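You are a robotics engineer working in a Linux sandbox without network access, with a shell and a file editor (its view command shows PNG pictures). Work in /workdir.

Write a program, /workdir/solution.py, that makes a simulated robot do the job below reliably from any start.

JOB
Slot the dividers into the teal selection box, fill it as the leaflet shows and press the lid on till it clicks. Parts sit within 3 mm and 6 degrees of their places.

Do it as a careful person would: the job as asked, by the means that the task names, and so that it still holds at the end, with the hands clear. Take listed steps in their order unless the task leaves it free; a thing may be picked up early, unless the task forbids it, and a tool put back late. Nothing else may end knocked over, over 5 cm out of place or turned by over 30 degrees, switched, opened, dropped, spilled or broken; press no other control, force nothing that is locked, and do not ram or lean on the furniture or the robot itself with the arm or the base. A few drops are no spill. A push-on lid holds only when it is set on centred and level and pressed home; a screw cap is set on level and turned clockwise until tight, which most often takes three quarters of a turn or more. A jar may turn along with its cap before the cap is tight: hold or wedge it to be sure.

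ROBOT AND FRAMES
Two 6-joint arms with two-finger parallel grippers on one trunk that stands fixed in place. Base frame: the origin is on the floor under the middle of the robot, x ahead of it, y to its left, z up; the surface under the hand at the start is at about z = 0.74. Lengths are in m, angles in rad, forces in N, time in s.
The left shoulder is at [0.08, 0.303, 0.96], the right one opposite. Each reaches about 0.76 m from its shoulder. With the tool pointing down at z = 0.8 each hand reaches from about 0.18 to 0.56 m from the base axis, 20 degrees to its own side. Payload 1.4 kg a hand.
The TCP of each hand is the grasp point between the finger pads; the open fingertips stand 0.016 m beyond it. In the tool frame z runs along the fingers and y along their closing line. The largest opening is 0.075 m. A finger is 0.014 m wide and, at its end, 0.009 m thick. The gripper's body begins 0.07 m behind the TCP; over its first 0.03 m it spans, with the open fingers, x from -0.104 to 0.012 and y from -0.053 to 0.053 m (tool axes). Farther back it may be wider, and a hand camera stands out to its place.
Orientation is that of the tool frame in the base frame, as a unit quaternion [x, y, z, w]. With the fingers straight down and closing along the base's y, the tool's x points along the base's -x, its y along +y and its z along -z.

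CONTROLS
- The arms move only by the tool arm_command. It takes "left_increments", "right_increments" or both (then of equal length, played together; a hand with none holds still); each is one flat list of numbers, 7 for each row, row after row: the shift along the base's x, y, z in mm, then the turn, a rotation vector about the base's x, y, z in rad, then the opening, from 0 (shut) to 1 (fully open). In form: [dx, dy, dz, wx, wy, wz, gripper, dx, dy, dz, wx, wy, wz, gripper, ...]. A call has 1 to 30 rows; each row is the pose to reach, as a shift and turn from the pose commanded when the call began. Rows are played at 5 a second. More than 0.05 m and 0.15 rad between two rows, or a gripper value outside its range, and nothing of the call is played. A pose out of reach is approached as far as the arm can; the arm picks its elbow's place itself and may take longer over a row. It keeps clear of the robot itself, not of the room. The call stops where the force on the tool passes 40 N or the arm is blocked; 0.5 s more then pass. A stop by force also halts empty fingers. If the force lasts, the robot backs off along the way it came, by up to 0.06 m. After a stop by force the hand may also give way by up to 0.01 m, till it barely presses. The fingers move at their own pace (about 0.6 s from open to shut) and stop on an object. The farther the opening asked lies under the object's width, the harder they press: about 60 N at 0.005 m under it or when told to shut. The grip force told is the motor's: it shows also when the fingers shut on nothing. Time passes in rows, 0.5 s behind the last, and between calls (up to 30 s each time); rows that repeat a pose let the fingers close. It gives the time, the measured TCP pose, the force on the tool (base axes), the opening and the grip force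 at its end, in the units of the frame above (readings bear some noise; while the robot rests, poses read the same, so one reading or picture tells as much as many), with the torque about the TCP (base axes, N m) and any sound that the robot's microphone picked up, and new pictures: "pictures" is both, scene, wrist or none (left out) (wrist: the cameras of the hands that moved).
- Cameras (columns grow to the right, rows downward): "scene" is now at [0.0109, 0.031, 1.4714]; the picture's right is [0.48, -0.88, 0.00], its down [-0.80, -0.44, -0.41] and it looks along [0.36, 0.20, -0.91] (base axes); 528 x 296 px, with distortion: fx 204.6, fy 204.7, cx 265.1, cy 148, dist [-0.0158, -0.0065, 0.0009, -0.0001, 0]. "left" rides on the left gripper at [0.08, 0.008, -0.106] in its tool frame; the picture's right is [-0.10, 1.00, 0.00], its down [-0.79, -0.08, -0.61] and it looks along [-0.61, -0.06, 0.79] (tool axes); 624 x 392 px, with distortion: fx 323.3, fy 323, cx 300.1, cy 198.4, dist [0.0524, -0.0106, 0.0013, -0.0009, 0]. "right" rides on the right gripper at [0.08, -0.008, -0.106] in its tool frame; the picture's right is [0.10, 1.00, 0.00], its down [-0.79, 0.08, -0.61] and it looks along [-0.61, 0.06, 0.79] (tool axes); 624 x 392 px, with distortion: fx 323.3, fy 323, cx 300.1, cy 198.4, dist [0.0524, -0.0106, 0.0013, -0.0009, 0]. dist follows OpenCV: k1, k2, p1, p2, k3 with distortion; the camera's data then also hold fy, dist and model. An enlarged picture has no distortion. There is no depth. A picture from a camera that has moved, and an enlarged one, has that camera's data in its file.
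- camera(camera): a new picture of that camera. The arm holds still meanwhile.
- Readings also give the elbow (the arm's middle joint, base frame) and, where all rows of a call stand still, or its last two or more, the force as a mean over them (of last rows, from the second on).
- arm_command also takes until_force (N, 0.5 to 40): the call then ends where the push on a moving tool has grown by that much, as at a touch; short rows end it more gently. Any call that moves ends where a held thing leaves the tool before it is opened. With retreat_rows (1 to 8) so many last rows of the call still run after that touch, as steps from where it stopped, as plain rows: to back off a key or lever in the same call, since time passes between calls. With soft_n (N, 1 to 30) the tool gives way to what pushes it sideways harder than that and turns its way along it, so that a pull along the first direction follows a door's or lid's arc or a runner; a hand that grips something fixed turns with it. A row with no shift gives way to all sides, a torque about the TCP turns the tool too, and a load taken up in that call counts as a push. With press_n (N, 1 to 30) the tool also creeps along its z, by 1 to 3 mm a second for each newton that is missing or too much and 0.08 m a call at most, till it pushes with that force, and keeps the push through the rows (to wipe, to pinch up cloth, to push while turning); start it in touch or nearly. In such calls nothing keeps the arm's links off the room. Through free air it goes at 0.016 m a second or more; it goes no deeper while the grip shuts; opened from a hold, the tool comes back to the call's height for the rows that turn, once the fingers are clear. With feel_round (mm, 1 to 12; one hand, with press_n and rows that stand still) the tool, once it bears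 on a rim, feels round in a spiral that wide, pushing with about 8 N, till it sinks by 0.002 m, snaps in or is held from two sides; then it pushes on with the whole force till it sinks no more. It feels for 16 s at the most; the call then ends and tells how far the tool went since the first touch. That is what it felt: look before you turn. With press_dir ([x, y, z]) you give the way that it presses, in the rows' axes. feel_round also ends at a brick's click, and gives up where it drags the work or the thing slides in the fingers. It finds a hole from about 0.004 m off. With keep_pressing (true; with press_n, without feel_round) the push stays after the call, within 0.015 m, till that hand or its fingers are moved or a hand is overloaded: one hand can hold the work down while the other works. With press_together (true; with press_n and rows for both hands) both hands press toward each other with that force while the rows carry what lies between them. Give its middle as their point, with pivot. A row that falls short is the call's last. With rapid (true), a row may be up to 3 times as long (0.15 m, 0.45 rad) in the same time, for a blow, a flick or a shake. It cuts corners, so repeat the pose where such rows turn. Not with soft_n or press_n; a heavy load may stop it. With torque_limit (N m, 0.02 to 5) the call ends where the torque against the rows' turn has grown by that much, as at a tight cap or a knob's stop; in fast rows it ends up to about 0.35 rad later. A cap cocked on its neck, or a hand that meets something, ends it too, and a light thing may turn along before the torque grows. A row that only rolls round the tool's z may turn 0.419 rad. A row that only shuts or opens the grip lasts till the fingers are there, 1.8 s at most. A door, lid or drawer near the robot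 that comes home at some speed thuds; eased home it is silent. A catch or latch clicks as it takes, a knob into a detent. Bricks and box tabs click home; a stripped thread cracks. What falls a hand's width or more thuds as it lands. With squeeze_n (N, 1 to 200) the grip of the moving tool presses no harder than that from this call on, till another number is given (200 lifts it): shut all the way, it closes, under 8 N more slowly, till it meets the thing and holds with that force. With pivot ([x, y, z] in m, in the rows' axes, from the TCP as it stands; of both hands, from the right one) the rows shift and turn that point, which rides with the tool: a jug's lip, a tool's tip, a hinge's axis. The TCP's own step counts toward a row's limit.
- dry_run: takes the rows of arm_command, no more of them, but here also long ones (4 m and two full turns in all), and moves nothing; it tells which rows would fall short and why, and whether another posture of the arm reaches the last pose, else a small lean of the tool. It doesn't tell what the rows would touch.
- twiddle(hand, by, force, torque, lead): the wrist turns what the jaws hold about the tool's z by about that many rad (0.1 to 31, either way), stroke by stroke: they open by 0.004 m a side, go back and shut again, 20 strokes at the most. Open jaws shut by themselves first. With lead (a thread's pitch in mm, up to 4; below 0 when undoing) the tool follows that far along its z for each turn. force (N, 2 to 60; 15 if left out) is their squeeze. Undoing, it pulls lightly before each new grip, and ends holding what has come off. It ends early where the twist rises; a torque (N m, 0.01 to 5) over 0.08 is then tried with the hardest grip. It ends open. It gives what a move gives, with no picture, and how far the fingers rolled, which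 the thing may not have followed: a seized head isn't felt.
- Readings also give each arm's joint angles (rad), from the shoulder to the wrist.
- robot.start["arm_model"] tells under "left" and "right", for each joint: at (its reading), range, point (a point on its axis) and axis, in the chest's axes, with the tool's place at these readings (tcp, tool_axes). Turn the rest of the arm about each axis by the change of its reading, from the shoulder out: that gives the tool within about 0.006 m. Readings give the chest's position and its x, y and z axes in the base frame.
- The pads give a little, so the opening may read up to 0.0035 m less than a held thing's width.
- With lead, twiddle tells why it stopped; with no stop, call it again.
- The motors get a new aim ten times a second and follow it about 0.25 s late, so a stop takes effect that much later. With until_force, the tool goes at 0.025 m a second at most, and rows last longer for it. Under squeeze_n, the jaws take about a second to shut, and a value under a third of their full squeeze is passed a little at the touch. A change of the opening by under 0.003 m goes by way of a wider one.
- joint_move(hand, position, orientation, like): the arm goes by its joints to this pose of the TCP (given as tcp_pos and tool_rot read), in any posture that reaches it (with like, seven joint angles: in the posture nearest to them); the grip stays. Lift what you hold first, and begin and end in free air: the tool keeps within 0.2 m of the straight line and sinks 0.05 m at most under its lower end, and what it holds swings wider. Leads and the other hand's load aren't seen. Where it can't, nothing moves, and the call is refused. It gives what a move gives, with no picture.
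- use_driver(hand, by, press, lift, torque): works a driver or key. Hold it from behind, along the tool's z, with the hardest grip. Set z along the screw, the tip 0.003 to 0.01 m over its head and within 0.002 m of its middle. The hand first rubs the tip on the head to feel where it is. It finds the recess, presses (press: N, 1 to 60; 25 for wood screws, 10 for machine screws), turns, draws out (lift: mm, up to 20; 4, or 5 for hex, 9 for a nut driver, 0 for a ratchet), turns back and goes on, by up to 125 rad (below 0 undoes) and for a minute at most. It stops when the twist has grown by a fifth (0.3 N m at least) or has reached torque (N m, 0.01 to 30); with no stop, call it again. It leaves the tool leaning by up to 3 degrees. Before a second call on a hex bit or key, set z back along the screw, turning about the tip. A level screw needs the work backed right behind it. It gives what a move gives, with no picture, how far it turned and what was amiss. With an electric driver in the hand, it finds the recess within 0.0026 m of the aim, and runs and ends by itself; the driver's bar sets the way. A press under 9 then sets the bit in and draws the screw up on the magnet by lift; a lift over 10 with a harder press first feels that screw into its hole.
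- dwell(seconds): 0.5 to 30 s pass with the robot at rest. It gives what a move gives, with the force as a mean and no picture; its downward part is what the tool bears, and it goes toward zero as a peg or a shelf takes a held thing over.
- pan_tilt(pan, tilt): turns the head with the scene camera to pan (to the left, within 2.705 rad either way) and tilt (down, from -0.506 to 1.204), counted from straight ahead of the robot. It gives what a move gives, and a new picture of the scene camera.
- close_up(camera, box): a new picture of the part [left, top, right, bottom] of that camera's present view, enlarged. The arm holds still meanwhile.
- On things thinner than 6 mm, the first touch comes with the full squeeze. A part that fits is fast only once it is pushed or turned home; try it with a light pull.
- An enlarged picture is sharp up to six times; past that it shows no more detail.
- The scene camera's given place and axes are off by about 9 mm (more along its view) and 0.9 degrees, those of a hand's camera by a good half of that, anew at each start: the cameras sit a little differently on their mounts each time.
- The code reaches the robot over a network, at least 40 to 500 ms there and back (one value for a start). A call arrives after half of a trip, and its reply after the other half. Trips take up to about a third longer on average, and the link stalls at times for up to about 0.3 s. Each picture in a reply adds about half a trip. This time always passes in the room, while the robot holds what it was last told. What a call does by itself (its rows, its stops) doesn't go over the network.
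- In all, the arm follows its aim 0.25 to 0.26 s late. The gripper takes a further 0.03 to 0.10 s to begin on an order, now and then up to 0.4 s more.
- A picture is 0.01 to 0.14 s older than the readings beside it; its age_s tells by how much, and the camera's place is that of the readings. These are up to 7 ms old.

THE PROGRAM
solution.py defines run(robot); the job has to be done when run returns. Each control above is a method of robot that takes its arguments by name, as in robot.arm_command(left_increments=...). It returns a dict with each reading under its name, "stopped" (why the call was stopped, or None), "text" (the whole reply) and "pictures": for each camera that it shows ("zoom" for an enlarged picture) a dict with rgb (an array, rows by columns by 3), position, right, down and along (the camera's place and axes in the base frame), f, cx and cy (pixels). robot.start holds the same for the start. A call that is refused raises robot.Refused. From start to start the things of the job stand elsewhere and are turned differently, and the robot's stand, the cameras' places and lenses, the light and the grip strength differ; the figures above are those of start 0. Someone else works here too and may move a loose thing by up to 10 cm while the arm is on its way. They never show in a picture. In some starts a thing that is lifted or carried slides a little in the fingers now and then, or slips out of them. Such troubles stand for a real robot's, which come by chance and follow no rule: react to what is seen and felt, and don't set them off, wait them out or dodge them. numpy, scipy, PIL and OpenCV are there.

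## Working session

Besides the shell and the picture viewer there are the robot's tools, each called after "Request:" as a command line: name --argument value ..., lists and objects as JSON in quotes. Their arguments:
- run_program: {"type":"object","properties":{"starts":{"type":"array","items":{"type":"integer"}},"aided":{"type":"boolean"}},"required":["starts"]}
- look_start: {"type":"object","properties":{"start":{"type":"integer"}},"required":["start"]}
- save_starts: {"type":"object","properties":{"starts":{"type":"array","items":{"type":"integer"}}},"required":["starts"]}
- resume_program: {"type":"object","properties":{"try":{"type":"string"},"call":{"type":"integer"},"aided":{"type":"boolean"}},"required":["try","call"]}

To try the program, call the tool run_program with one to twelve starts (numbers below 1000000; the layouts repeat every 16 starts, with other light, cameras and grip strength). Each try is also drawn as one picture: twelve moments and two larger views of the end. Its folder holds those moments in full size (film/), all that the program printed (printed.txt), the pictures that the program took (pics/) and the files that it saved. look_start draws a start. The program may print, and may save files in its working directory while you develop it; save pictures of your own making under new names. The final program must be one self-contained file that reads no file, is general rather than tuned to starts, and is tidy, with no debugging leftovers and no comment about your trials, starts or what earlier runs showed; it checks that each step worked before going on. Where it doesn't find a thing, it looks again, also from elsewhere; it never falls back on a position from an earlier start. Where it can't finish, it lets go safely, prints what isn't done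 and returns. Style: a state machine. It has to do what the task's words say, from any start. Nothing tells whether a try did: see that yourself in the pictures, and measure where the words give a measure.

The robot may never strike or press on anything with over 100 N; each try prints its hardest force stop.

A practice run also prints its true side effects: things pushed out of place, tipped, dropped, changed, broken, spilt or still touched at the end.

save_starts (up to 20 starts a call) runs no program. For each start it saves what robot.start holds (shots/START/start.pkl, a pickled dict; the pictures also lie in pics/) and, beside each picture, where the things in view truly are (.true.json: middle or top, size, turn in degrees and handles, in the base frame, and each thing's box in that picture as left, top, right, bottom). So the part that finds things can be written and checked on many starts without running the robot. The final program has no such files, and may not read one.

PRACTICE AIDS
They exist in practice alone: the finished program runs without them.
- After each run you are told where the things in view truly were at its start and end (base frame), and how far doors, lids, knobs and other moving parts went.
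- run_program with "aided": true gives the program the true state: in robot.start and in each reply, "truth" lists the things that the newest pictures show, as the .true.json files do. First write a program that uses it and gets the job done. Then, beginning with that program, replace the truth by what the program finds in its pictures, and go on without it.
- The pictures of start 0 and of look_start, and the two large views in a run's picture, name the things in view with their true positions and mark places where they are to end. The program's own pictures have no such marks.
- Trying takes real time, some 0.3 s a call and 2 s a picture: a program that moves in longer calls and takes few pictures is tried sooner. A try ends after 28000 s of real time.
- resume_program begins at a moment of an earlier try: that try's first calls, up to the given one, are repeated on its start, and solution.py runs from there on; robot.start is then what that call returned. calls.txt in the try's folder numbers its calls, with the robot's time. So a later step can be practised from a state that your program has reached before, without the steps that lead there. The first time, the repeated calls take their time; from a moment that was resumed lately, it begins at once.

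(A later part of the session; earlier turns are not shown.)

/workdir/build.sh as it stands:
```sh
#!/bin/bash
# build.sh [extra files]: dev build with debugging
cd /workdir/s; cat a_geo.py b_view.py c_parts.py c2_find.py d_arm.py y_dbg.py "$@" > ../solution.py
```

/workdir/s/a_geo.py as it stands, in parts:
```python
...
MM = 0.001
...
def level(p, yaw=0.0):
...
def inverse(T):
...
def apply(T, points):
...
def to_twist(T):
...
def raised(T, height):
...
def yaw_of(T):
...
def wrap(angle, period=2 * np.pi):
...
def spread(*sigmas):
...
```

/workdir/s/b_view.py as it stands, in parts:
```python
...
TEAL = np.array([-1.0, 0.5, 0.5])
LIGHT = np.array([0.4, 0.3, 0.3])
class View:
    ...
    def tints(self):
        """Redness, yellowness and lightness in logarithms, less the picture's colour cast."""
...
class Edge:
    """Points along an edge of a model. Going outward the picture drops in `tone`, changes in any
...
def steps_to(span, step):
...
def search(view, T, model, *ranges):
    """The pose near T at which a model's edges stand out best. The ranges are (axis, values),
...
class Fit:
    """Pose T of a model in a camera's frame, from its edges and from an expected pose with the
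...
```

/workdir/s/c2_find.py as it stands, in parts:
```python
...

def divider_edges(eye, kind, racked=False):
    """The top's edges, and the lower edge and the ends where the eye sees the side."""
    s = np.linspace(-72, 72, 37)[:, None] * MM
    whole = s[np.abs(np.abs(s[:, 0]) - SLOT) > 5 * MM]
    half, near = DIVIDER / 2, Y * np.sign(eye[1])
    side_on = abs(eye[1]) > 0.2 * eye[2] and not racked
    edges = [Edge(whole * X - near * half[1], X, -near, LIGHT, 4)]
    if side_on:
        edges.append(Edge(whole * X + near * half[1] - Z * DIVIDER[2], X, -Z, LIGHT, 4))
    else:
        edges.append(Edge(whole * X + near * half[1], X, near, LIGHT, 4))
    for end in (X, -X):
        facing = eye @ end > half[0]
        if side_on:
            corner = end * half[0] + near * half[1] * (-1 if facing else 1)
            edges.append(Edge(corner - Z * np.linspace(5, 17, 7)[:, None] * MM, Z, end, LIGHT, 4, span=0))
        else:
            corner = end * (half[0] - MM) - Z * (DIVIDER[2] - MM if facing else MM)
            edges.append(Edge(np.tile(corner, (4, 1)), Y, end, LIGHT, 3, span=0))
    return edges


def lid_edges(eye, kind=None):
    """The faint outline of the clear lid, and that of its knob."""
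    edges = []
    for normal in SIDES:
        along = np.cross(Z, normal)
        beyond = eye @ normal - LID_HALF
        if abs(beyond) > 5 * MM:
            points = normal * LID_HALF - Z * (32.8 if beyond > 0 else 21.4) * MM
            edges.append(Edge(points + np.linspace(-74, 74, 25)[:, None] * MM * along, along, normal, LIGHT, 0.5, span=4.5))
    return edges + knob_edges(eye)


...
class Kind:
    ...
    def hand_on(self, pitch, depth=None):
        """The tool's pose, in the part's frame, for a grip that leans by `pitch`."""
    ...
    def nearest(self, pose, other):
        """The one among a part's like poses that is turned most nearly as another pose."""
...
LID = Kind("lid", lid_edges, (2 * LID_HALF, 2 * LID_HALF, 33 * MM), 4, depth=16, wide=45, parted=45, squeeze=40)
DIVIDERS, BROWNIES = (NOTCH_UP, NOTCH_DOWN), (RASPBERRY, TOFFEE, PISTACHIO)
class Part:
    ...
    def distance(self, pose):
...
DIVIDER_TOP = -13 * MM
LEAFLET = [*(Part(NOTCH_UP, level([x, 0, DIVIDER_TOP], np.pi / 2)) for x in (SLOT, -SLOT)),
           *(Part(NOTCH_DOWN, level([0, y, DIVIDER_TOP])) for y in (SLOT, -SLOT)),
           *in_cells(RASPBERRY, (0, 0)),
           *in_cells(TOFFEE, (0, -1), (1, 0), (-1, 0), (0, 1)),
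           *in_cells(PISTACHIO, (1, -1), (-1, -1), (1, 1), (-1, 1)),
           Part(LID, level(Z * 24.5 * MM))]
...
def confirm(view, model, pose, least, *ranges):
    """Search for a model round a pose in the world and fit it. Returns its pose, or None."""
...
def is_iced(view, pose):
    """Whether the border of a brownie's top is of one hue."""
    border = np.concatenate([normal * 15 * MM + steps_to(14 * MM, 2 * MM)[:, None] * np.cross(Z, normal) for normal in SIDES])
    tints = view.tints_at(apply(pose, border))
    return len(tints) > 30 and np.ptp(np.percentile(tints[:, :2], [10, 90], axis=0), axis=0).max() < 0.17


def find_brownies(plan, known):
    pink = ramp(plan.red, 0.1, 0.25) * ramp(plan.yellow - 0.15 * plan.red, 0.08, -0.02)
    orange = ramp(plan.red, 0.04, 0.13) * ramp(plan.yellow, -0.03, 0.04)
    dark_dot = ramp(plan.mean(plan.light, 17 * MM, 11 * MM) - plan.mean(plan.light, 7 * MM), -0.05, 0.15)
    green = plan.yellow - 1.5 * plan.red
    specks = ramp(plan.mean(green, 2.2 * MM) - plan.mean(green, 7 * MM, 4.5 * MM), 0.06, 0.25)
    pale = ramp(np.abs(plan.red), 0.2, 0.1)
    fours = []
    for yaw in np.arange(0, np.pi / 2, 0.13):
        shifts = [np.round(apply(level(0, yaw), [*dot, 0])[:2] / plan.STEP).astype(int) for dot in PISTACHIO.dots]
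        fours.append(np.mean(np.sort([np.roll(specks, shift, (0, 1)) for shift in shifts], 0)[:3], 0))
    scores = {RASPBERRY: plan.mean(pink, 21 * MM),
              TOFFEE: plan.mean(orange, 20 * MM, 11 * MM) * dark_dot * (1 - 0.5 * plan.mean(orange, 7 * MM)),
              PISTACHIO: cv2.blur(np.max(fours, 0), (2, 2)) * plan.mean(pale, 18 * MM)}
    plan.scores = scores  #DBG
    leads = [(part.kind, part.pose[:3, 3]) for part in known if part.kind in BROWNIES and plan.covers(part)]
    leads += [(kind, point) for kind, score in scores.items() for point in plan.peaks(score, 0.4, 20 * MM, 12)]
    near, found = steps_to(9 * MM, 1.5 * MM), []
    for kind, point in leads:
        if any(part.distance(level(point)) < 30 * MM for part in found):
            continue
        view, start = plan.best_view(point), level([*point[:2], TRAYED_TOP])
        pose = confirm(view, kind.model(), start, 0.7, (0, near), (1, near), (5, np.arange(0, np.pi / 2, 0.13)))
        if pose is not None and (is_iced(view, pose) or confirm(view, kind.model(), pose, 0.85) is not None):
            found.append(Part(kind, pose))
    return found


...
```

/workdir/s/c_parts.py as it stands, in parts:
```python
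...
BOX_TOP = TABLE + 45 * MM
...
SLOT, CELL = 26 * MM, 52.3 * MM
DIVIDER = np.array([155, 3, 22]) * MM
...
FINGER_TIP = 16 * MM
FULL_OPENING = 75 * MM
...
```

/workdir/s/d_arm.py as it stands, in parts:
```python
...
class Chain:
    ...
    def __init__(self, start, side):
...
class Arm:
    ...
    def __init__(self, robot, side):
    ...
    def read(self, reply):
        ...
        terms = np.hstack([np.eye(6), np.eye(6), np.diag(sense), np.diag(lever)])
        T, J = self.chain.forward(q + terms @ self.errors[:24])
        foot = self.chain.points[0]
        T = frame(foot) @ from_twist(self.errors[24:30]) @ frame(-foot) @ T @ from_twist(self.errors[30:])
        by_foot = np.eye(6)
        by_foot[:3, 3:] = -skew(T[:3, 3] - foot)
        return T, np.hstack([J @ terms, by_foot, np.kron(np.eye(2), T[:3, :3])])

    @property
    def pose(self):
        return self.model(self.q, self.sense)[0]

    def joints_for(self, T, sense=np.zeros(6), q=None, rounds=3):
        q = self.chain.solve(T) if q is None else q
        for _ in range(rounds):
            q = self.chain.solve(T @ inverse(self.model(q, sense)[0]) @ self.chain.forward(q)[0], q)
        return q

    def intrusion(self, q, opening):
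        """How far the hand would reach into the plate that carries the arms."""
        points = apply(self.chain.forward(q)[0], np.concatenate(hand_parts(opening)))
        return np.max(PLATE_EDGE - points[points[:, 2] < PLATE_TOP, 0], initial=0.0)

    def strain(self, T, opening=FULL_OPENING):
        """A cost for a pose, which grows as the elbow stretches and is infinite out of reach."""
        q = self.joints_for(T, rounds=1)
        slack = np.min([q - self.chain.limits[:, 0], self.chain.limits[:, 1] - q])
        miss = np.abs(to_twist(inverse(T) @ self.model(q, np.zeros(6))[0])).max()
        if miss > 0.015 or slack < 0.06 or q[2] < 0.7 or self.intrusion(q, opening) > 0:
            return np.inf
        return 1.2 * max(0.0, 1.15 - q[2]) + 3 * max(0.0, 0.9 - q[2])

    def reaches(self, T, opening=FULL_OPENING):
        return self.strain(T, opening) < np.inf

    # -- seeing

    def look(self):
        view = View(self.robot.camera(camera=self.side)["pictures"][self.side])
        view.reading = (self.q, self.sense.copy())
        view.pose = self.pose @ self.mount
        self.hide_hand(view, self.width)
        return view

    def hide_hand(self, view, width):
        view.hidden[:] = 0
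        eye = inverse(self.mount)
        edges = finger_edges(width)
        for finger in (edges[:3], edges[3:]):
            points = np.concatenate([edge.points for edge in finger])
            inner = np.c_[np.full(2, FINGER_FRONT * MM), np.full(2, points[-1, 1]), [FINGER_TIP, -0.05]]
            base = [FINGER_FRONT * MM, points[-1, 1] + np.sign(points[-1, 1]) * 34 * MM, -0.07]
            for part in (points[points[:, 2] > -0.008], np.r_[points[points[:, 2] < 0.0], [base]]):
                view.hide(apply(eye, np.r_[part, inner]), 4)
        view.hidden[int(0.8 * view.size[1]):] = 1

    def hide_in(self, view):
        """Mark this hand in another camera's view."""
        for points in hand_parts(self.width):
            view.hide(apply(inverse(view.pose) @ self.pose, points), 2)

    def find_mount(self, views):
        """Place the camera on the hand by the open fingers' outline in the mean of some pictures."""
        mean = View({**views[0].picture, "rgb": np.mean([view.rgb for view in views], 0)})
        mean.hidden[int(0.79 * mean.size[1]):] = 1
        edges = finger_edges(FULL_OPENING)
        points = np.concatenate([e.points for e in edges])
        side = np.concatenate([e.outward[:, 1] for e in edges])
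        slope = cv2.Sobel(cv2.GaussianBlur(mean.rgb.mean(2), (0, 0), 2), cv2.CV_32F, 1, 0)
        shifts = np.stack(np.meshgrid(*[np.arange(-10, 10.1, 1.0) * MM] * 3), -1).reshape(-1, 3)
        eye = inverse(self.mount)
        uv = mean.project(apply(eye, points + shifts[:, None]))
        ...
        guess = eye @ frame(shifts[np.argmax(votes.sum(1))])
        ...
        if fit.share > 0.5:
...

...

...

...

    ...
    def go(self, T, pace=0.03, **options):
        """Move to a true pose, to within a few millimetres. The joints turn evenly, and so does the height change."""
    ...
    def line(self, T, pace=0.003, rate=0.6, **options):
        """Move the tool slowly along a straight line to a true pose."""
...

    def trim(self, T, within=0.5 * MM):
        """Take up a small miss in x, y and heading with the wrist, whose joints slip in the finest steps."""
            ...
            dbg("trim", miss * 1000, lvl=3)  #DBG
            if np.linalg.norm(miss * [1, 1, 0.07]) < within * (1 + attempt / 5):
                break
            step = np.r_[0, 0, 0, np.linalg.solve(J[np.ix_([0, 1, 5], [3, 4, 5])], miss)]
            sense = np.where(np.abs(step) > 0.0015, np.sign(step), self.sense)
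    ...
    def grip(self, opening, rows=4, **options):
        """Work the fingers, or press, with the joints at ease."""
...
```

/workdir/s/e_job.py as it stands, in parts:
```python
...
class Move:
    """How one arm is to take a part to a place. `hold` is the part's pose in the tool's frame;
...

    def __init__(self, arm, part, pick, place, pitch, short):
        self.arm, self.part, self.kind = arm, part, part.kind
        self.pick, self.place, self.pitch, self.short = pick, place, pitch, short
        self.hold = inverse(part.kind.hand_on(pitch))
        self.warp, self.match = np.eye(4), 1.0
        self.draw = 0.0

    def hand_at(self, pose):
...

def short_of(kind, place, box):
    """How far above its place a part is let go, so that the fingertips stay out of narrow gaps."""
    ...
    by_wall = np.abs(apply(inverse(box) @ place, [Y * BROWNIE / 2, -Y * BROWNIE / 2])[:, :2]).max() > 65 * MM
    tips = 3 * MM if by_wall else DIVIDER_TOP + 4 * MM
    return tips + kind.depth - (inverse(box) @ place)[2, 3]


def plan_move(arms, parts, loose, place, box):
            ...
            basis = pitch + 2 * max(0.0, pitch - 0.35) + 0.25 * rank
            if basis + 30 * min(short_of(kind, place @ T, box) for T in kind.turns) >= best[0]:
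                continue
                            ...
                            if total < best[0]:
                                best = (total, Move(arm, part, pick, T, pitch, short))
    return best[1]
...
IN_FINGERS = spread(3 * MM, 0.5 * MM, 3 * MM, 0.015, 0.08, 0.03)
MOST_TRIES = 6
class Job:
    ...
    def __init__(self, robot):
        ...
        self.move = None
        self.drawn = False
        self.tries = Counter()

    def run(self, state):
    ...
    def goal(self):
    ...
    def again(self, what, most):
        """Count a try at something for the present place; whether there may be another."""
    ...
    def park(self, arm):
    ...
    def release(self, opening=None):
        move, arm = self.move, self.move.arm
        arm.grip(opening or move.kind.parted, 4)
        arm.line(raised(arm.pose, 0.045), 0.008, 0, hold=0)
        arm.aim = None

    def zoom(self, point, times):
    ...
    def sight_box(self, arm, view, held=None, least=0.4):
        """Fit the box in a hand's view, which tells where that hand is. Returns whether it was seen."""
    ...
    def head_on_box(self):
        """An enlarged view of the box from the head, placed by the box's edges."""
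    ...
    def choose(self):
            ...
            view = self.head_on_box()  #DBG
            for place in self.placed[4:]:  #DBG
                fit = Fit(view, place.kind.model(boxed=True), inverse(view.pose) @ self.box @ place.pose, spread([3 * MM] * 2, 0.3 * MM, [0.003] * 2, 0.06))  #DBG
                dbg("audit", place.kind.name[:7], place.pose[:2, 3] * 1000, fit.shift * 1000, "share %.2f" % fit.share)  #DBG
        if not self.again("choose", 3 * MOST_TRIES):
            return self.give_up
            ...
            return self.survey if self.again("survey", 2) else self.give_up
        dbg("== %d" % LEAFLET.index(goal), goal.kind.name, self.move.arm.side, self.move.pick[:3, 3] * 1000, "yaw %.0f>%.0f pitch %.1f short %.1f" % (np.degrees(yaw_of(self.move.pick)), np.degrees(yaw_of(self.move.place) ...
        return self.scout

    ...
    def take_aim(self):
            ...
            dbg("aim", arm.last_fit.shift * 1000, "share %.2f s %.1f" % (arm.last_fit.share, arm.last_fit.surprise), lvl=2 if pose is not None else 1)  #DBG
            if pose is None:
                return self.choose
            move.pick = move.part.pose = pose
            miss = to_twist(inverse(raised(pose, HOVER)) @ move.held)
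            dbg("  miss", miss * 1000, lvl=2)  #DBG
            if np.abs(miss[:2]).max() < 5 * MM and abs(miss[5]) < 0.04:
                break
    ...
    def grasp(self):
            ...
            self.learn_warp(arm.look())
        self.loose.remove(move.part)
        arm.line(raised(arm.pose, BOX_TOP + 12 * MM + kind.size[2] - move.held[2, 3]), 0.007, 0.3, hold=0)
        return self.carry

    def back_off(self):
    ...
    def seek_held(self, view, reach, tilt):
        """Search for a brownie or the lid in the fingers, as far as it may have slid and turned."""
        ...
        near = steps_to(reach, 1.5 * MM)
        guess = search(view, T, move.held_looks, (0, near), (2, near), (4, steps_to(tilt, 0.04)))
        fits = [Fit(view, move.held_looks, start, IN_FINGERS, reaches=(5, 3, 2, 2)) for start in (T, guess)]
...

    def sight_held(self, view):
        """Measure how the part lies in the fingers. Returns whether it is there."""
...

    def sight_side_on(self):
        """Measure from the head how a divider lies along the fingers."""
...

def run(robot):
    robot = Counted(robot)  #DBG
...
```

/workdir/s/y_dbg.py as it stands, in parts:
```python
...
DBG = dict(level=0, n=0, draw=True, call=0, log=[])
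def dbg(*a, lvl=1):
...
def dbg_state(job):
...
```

View /tmp/m.png

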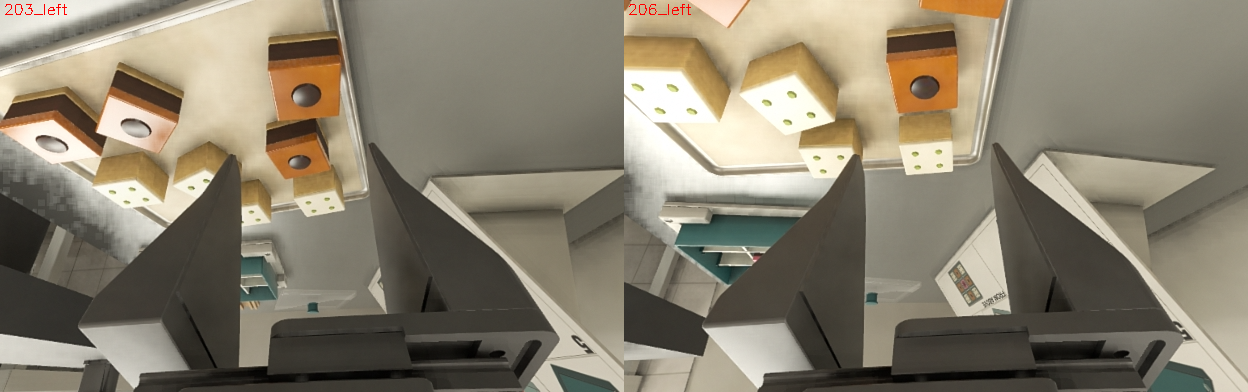

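```bash
cd /workdir && rm -rf s_bak_028 && cp -r s s_bak_028 && python3 - <<'E'
import re
p='s/c2_find.py'; s=open(p).read()
old=s[s.index('def divider_edges'):s.index('def lid_edges')]
new='''def divider_edges(eye, kind, racked=False):
    """In the rack, the top's edges. Over the box, the outline, whether seen from above or side on."""
    s = np.linspace(-72, 72, 37)[:, None] * MM
    whole = s[np.abs(np.abs(s[:, 0]) - SLOT) > 5 * MM]
    half, near = DIVIDER / 2, Y * np.sign(eye[1])
    side_on = abs(eye[1]) > 0.2 * eye[2] and not racked
    tone = LIGHT if racked or side_on else -TEAL
    edges = [Edge(whole * X - near * half[1], X, -near, tone, 4),
             Edge(whole * X + near * half[1] - Z * (0 if racked else DIVIDER[2]), X, near, tone, 4)]
    for end in (X, -X):
        facing = eye @ end > half[0]
        if side_on:
            corner = end * half[0] + near * half[1] * (-1 if facing else 1)
            edges.append(Edge(corner - Z * np.linspace(5, 17, 7)[:, None] * MM, Z, end, tone, 4, span=0))
        else:
            corner = end * (half[0] - MM) - Z * (DIVIDER[2] - MM if facing else MM)
            edges.append(Edge(np.tile(corner, (4, 1)), Y, end, tone, 3, span=0))
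    return edges


'''
s=s.replace(old,new)
s=s.replace('''    return len(tints) > 30 and np.ptp(np.percentile(tints[:, :2], [10, 90], axis=0), axis=0).max() < 0.17
''','''    if len(tints) < 30:
        return False
    low, middle, high = np.percentile(tints[:, :2], [10, 50, 90], axis=0)
    return np.all(high - low < 0.17 + 0.2 * np.abs(middle))
''')
s=s.replace('''        if pose is not None and (is_iced(view, pose) or confirm(view, kind.model(), pose, 0.85) is not None):
            found.append(Part(kind, pose))
''','''        if pose is None:
            continue
        as_known = any(part.kind is kind and part.distance(pose) < 8 * MM for part in known)
        if as_known or is_iced(view, pose) or confirm(view, kind.model(), pose, 0.85) is not None:
            found.append(Part(kind, pose))
''')
open(p,'w').write(s)

p='s/e_job.py'; s=open(p).read()
a=s.index('    @property\n    def over_place'); b=s.index('def run(robot)')
new='''    @property
    def place(self):
        return self.move.kind.nearest(self.box @ self.move.goal.pose, self.move.place)

    @property
    def over_place(self):
        """The part's pose with its foot just above the rim."""
        return raised(self.place, BOX_TOP + 8 * MM + self.move.kind.size[2] - self.place[2, 3])

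    def miss(self, pose):
        """The held part's twist away from a pose, and how far that puts its ends off sideways."""
        twist = to_twist(inverse(pose) @ self.move.held)
        return twist, np.linalg.norm(twist[:2]) + abs(twist[5]) * self.move.kind.size[0] / 2

    def sight_both(self):
        move, arm = self.move, self.move.arm
        view = arm.look()
        held = self.sight_held(view)
        return self.sight_box(arm, view, *((None, 0.25) if move.kind is LID else (move,))) and held

    def show_divider(self):
        """Hold the divider across the head's line of sight, and measure how it lies along the fingers."""
        move, arm = self.move, self.move.arm
        across = self.box @ level([SLOT, 0, 16 * MM + DIVIDER[2]], np.pi / 2)
        shown = min((across @ T for T in move.kind.turns),
                    key=lambda T: arm.strain(move.hand_at(T), 0) + abs(wrap(yaw_of(T) - yaw_of(move.place))))
        arm.go(move.hand_at(shown), 0.02)
        self.sight_both()
        return self.carry if self.sight_side_on() else self.recover

    def carry(self):
        """Bring the part over its place, turned as suits the way that it lies in the fingers."""
        move, arm = self.move, self.move.arm
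        if move.kind not in DIVIDERS and not self.sight_held(arm.look()):
            return self.recover

        def cost(place):
            short = short_of(move.kind, move.hold, place, self.box)
            strain = max(arm.strain(move.hand_at(raised(place, height)), move.kind.parted) for height in (short, 0.05))
            return strain + 30 * short + 0.1 * abs(wrap(yaw_of(place) - yaw_of(move.place)))

        move.place = min((self.place @ T for T in move.kind.turns), key=cost)
        if cost(move.place) == np.inf:
            dbg("NO REACH")  #DBG
            return self.put_back
        arm.go(move.hand_at(raised(self.over_place, 0.012)), 0.02)
        return self.align

    def align(self):
        move, arm = self.move, self.move.arm
        arm.line(move.hand_at(self.over_place))
        for attempt in range(6):
            if not self.sight_both():
                return self.recover
            twist, off = self.miss(self.over_place)
            dbg("  align", twist * 1000, lvl=2)  #DBG
            tilt = np.abs(twist[3:5]).max()
            if off > 8 * MM or tilt > 0.1:
                return self.recover
            if off < ((2.0 if move.kind in BROWNIES else 1.0) + 0.2 * attempt) * MM and tilt < 0.025:
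                break
            if off > 3 * MM or tilt > 0.015:
                arm.line(move.hand_at(self.over_place))
            arm.trim(move.hand_at(self.over_place))
        return self.lower_brownie if move.kind in BROWNIES else self.lower_divider if move.kind in DIVIDERS else self.press_lid

    def lower_brownie(self):
        move, arm = self.move, self.move.arm
        short = short_of(move.kind, move.hold, self.place, self.box)
        arm.line(move.hand_at(raised(self.place, short + MM)))
        for attempt in range(5):
            view = arm.look()
            self.sight_box(arm, view, move)
            target = raised(self.place, short)
            twist, off = self.miss(target)
            still = self.held_still(view, boxed=True)
            dbg("lowered", twist * 1000, arm.force)  #DBG
            if off > 5 * MM or not (still or self.tries["recover"] > 1):
                return self.recover
            level_enough = twist[2] < 3 * MM and np.abs(twist[3:5]).max() < 0.03
            if level_enough and off < (0.8 + 0.1 * attempt) * MM:
                break
            if not level_enough:
                arm.line(move.hand_at(raised(target, MM)))
            arm.trim(move.hand_at(target))
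        return self.let_go

    def lower_divider(self):
        move, arm = self.move, self.move.arm
        arm.line(move.hand_at(raised(self.place, -3 * MM)), 0.003, 0, hold=2)
        self.sight_box(arm, arm.look(), move)
        twist, _ = self.miss(self.place)
        dbg("lowered", twist * 1000, arm.force)  #DBG
        return self.recover if twist[2] > 4 * MM else self.let_go

    def press_lid(self):
        move, arm = self.move, self.move.arm
        arm.line(move.hand_at(raised(self.place, 8 * MM)), 0.003, 0.3)
        self.sight_both()
        dbg("lid near", self.miss(self.place)[0] * 1000)  #DBG
        arm.trim(move.hand_at(self.place))
        arm.line(move.hand_at(raised(self.place, 2 * MM)), 0.003, 0)
        reply = arm.grip(0, 10, press_n=30, press_dir=[0, 0, -1])
        arm.aim = None
        dbg("pressed", self.miss(self.place)[0] * 1000, "snap" in reply["text"])  #DBG
        return self.let_go

    def let_go(self):
        self.release()
        return self.inspect

    # -- states: checking and mending

    def sight_placed(self, view, goal, place):
        """The pose of a part that should sit at a place in the box, or None."""
        kind = goal.kind
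        model = kind.model(boxed=True) if kind in BROWNIES else kind.model()
        expected = inverse(view.pose) @ place
        guesses = [expected]
        if kind in BROWNIES:
            near = steps_to(6 * MM, MM)
            guesses.append(search(view, expected, model, (0, near), (1, near), (5, steps_to(0.28, 0.07))))
        doubt = spread([4 * MM] * 2, 0.3 * MM, [0.003] * 2, 0.1)
        fit = max((Fit(view, model, expected, doubt, guess, (5, 3, 2, 2)) for guess in guesses), key=lambda fit: fit.count)
        dbg("placed", kind.name[:7], goal.pose[:2, 3] * 1000, "world", (place[:3, :3] @ fit.shift[:3] * 1000)[:2], "%.1f deg" % np.degrees(fit.shift[5]), "share %.2f" % fit.share)  #DBG
        return view.pose @ fit.T if fit.share > 0.5 else None

    def inspect(self):
        """See that the part sits in its place."""
        move, arm, kind = self.move, self.move.arm, self.move.kind
        arm.grip(FULL_OPENING, 3)
        view = arm.look()
        self.placed.append(move.goal)
        self.sight_box(arm, view, least=0.25 if kind is LID else 0.4)
        seen = self.sight_placed(view, move.goal, self.place)
        if kind in BROWNIES and seen is not None and not sits_well(seen, self.place) and self.again("nudge", 4):
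            self.placed.pop()
            move.pick = seen
            return self.nudge
        self.tries.clear()
        return self.choose

    def nudge(self):
        """Slide a brownie to the middle of its cell with the fingertips on its top."""
        move, arm, kind = self.move, self.move.arm, self.move.kind
        move.hold = inverse(kind.hand_on(move.pitch, 2 * MM))
        arm.line(move.hand_at(raised(move.pick, 12 * MM)), 0.006, opening=20 * MM)
        arm.line(move.hand_at(move.pick), 0.002, 0)
        dbg("nudge", self.miss(move.pick)[0] * 1000, arm.force)  #DBG
        touch = inverse(move.pick) @ arm.pose
        arm.trim(self.place @ touch)
        dbg("nudged", to_twist(inverse(self.place @ touch) @ arm.pose) * 1000, arm.force)  #DBG
        arm.line(raised(arm.pose, 0.05), 0.008, 0, hold=0)
        return self.inspect

    # -- states: setbacks and the end

    def recover(self):
        """After a stop or a doubt: rise clear, and go on with the part if it is still held."""
        move, arm = self.move, self.busy
        dbg("RECOVER", arm.width * 1000, arm.pose[:3, 3] * 1000)  #DBG
        dbg_state(self)  #DBG
        arm.look()  #DBG
        self.zoom(arm.pose[:3, 3], 3)  #DBG
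        if not self.again("recover", MOST_TRIES):
            return self.give_up
        if not (self.holding and move.gripped):
            self.holding = False
            arm.grip(max(arm.opening, arm.width + 8 * MM))
        if arm.pose[2, 3] < 0.85:
            arm.line(raised(arm.pose, 0.855 - arm.pose[2, 3]), 0.006, 0)
        if self.holding and move.gripped:
            return self.show_divider if move.kind in DIVIDERS else self.carry
        self.holding = False
        return self.survey

    def put_back(self):
        """Set the held part down where it was taken from."""
        move, arm = self.move, self.move.arm
        nominal = move.pick @ move.kind.hand_on(move.pitch)
        T = move.hand_at(move.pick) if arm.reaches(move.hand_at(move.pick), move.kind.wide) else nominal
        arm.go(raised(T, 0.06), 0.02)
        arm.line(T, 0.004, 0)
        self.release(move.kind.wide)
        self.loose.append(move.part)
        return self.choose

    def give_up(self):
        print("Not done:", ", ".join(place.kind.name for place in LEAFLET if place not in self.placed))
        return None

    def finish(self):
        self.park(self.busy)
        self.head_on_box()  #DBG
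        print("The box is filled and its lid is on.")
        return None


'''
s=s[:a]+new+s[b:]
s=s.replace('''    def __init__(self, arm, part, pick, place, pitch, short):
        self.arm, self.part, self.kind = arm, part, part.kind
        self.pick, self.place, self.pitch, self.short = pick, place, pitch, short
''','''    def __init__(self, arm, part, pick, place, pitch):
        self.arm, self.part, self.kind = arm, part, part.kind
        self.pick, self.place, self.pitch = pick, place, pitch
''').replace("        self.draw = 0.0\n","        self.goal, self.draw = None, 0.0\n")
s=s.replace('''    @property
    def held_looks(self):
        return self.kind.model(width=self.arm.width + MM) if self.kind in BROWNIES else self.kind.model()
''','''    def held_looks(self, **options):
        return self.kind.model(width=self.arm.width + MM, **options) if self.kind in BROWNIES else self.kind.model()
''').replace("move.held_looks,","move.held_looks(),")
s=s.replace('''def short_of(kind, place, box):''','''def sits_well(pose, place):
    twist = to_twist(inverse(place) @ pose)
    return np.linalg.norm(twist[:2]) < 2 * MM and abs(twist[5]) < 0.07


def short_of(kind, hold, place, box):''')
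s=s.replace('''    tips = 3 * MM if by_wall else DIVIDER_TOP + 4 * MM
    return tips + kind.depth - (inverse(box) @ place)[2, 3]
''','''    tips = apply(inverse(box) @ place @ inverse(hold), [[x * MM, 0, FINGER_TIP] for x in (4, -8)])[:, 2].min()
    return max(MM, (3 * MM if by_wall else DIVIDER_TOP + 4 * MM) - tips)
''')
s=s.replace("short_of(kind, place @ T, box)","short_of(kind, inverse(hand), place @ T, box)")
s=s.replace("Move(arm, part, pick, T, pitch, short)","Move(arm, part, pick, T, pitch)")
s=s.replace('''"yaw %.0f>%.0f pitch %.1f short %.1f" % (np.degrees(yaw_of(self.move.pick)), np.degrees(yaw_of(self.move.place)), self.move.pitch, self.move.short * 1000))  #DBG
''','''"yaw %.0f>%.0f pitch %.1f" % (np.degrees(yaw_of(self.move.pick)), np.degrees(yaw_of(self.move.place)), self.move.pitch))  #DBG
        self.move.goal = goal
''')
s=s.replace('''        self.drawn = False
''','''        self.drawn = self.holding = False
''')
s=s.replace('''        arm.grip(opening or move.kind.parted, 4)
''','''        arm.grip(opening or move.kind.parted, 4)
        self.holding = False
''')
s=s.replace('''        self.loose.remove(move.part)
''','''        self.loose.remove(move.part)
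        self.holding = True
''').replace('''0.007, 0.3, hold=0)
        return self.carry
''','''0.007, 0.3, hold=0)
        return self.show_divider if kind in DIVIDERS else self.carry
''')
a=s.index('    def sight_held'); b=s.index('    def sight_side_on')
s=s[:a]+'''    def held_still(self, view, **options):
        """Whether a brownie lies in the fingers as it did."""
        move = self.move
        expected = inverse(move.arm.mount) @ move.hold @ move.warp
        fit = Fit(view, move.held_looks(**options), expected, spread([0.15 * MM] * 3, [0.004] * 3), reaches=(2,))
        dbg("held still", "share %.2f of %.2f w %.1f f %.1f" % (fit.share, move.match, move.arm.width * 1000, self.robot.last[move.arm.side + "_finger_force"]), lvl=2)  #DBG
        return fit.share > (0.4 if options else max(0.45, 0.75 * move.match))

    def sight_held(self, view):
        """Measure how the part lies in the fingers. Returns whether it is there."""
        move, arm, kind = self.move, self.move.arm, self.move.kind
        if not move.gripped:
            return False
        if kind in BROWNIES:
            if self.held_still(view):
                return True
            fit = self.seek_held(view, 12 * MM, 0.6)
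            move.match = fit.share
        else:
            doubt = IN_FINGERS if kind is LID else spread(0.2 * MM, 0.3 * MM, 0.3 * MM, 0.01, 0.003, 0.01)
            fit = Fit(view, move.held_looks(), inverse(arm.mount) @ move.hold, doubt)
            dbg("held", fit.shift * 1000, "share %.2f n %d w %.1f" % (fit.share, fit.count, arm.width * 1000), lvl=2 if fit.share > 0.4 and fit.surprise < 2 else 1)  #DBG
        if fit.share > 0.4:
            move.hold = arm.mount @ fit.T @ inverse(move.warp)
        return fit.share > 0.4 or kind in DIVIDERS

'''+s[b:]
s=s.replace('''            for place in self.placed[4:]:  #DBG
                fit = Fit(view, place.kind.model(boxed=True), inverse(view.pose) @ self.box @ place.pose, spread([3 * MM] * 2, 0.3 * MM, [0.003] * 2, 0.06))  #DBG
                dbg("audit", place.kind.name[:7], place.pose[:2, 3] * 1000, fit.shift * 1000, "share %.2f" % fit.share)  #DBG
''','''            for place in self.placed[4:]:  #DBG
                self.sight_placed(view, place, self.box @ place.pose)  #DBG
''')
open(p,'w').write(s)

p='s/d_arm.py'; s=open(p).read()
s=s.replace('''            if np.linalg.norm(miss * [1, 1, 0.07]) < within * (1 + attempt / 5):
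                break
''','''            if not within * (1 + attempt / 5) < np.linalg.norm(miss * [1, 1, 0.07]) < most:
                break
''').replace("def trim(self, T, within=0.5 * MM):","def trim(self, T, within=0.5 * MM, most=20 * MM):")
open(p,'w').write(s)
E
grep -n "short\b" s/e_job.py | head -20; ./build.sh e_job.py && python3 -c "import solution"
```

```text
72:            places = [(30 * short + strain(raised(T, short), kind.parted), short, T) for short, T in places]
80:                        for place_cost, short, T in places:
478:            short = short_of(move.kind, move.hold, place, self.box)
479:            strain = max(arm.strain(move.hand_at(raised(place, height)), move.kind.parted) for height in (short, 0.05))
480:            return strain + 30 * short + 0.1 * abs(wrap(yaw_of(place) - yaw_of(move.place)))
509:        short = short_of(move.kind, move.hold, self.place, self.box)
510:        arm.line(move.hand_at(raised(self.place, short + MM)))
514:            target = raised(self.place, short)
```

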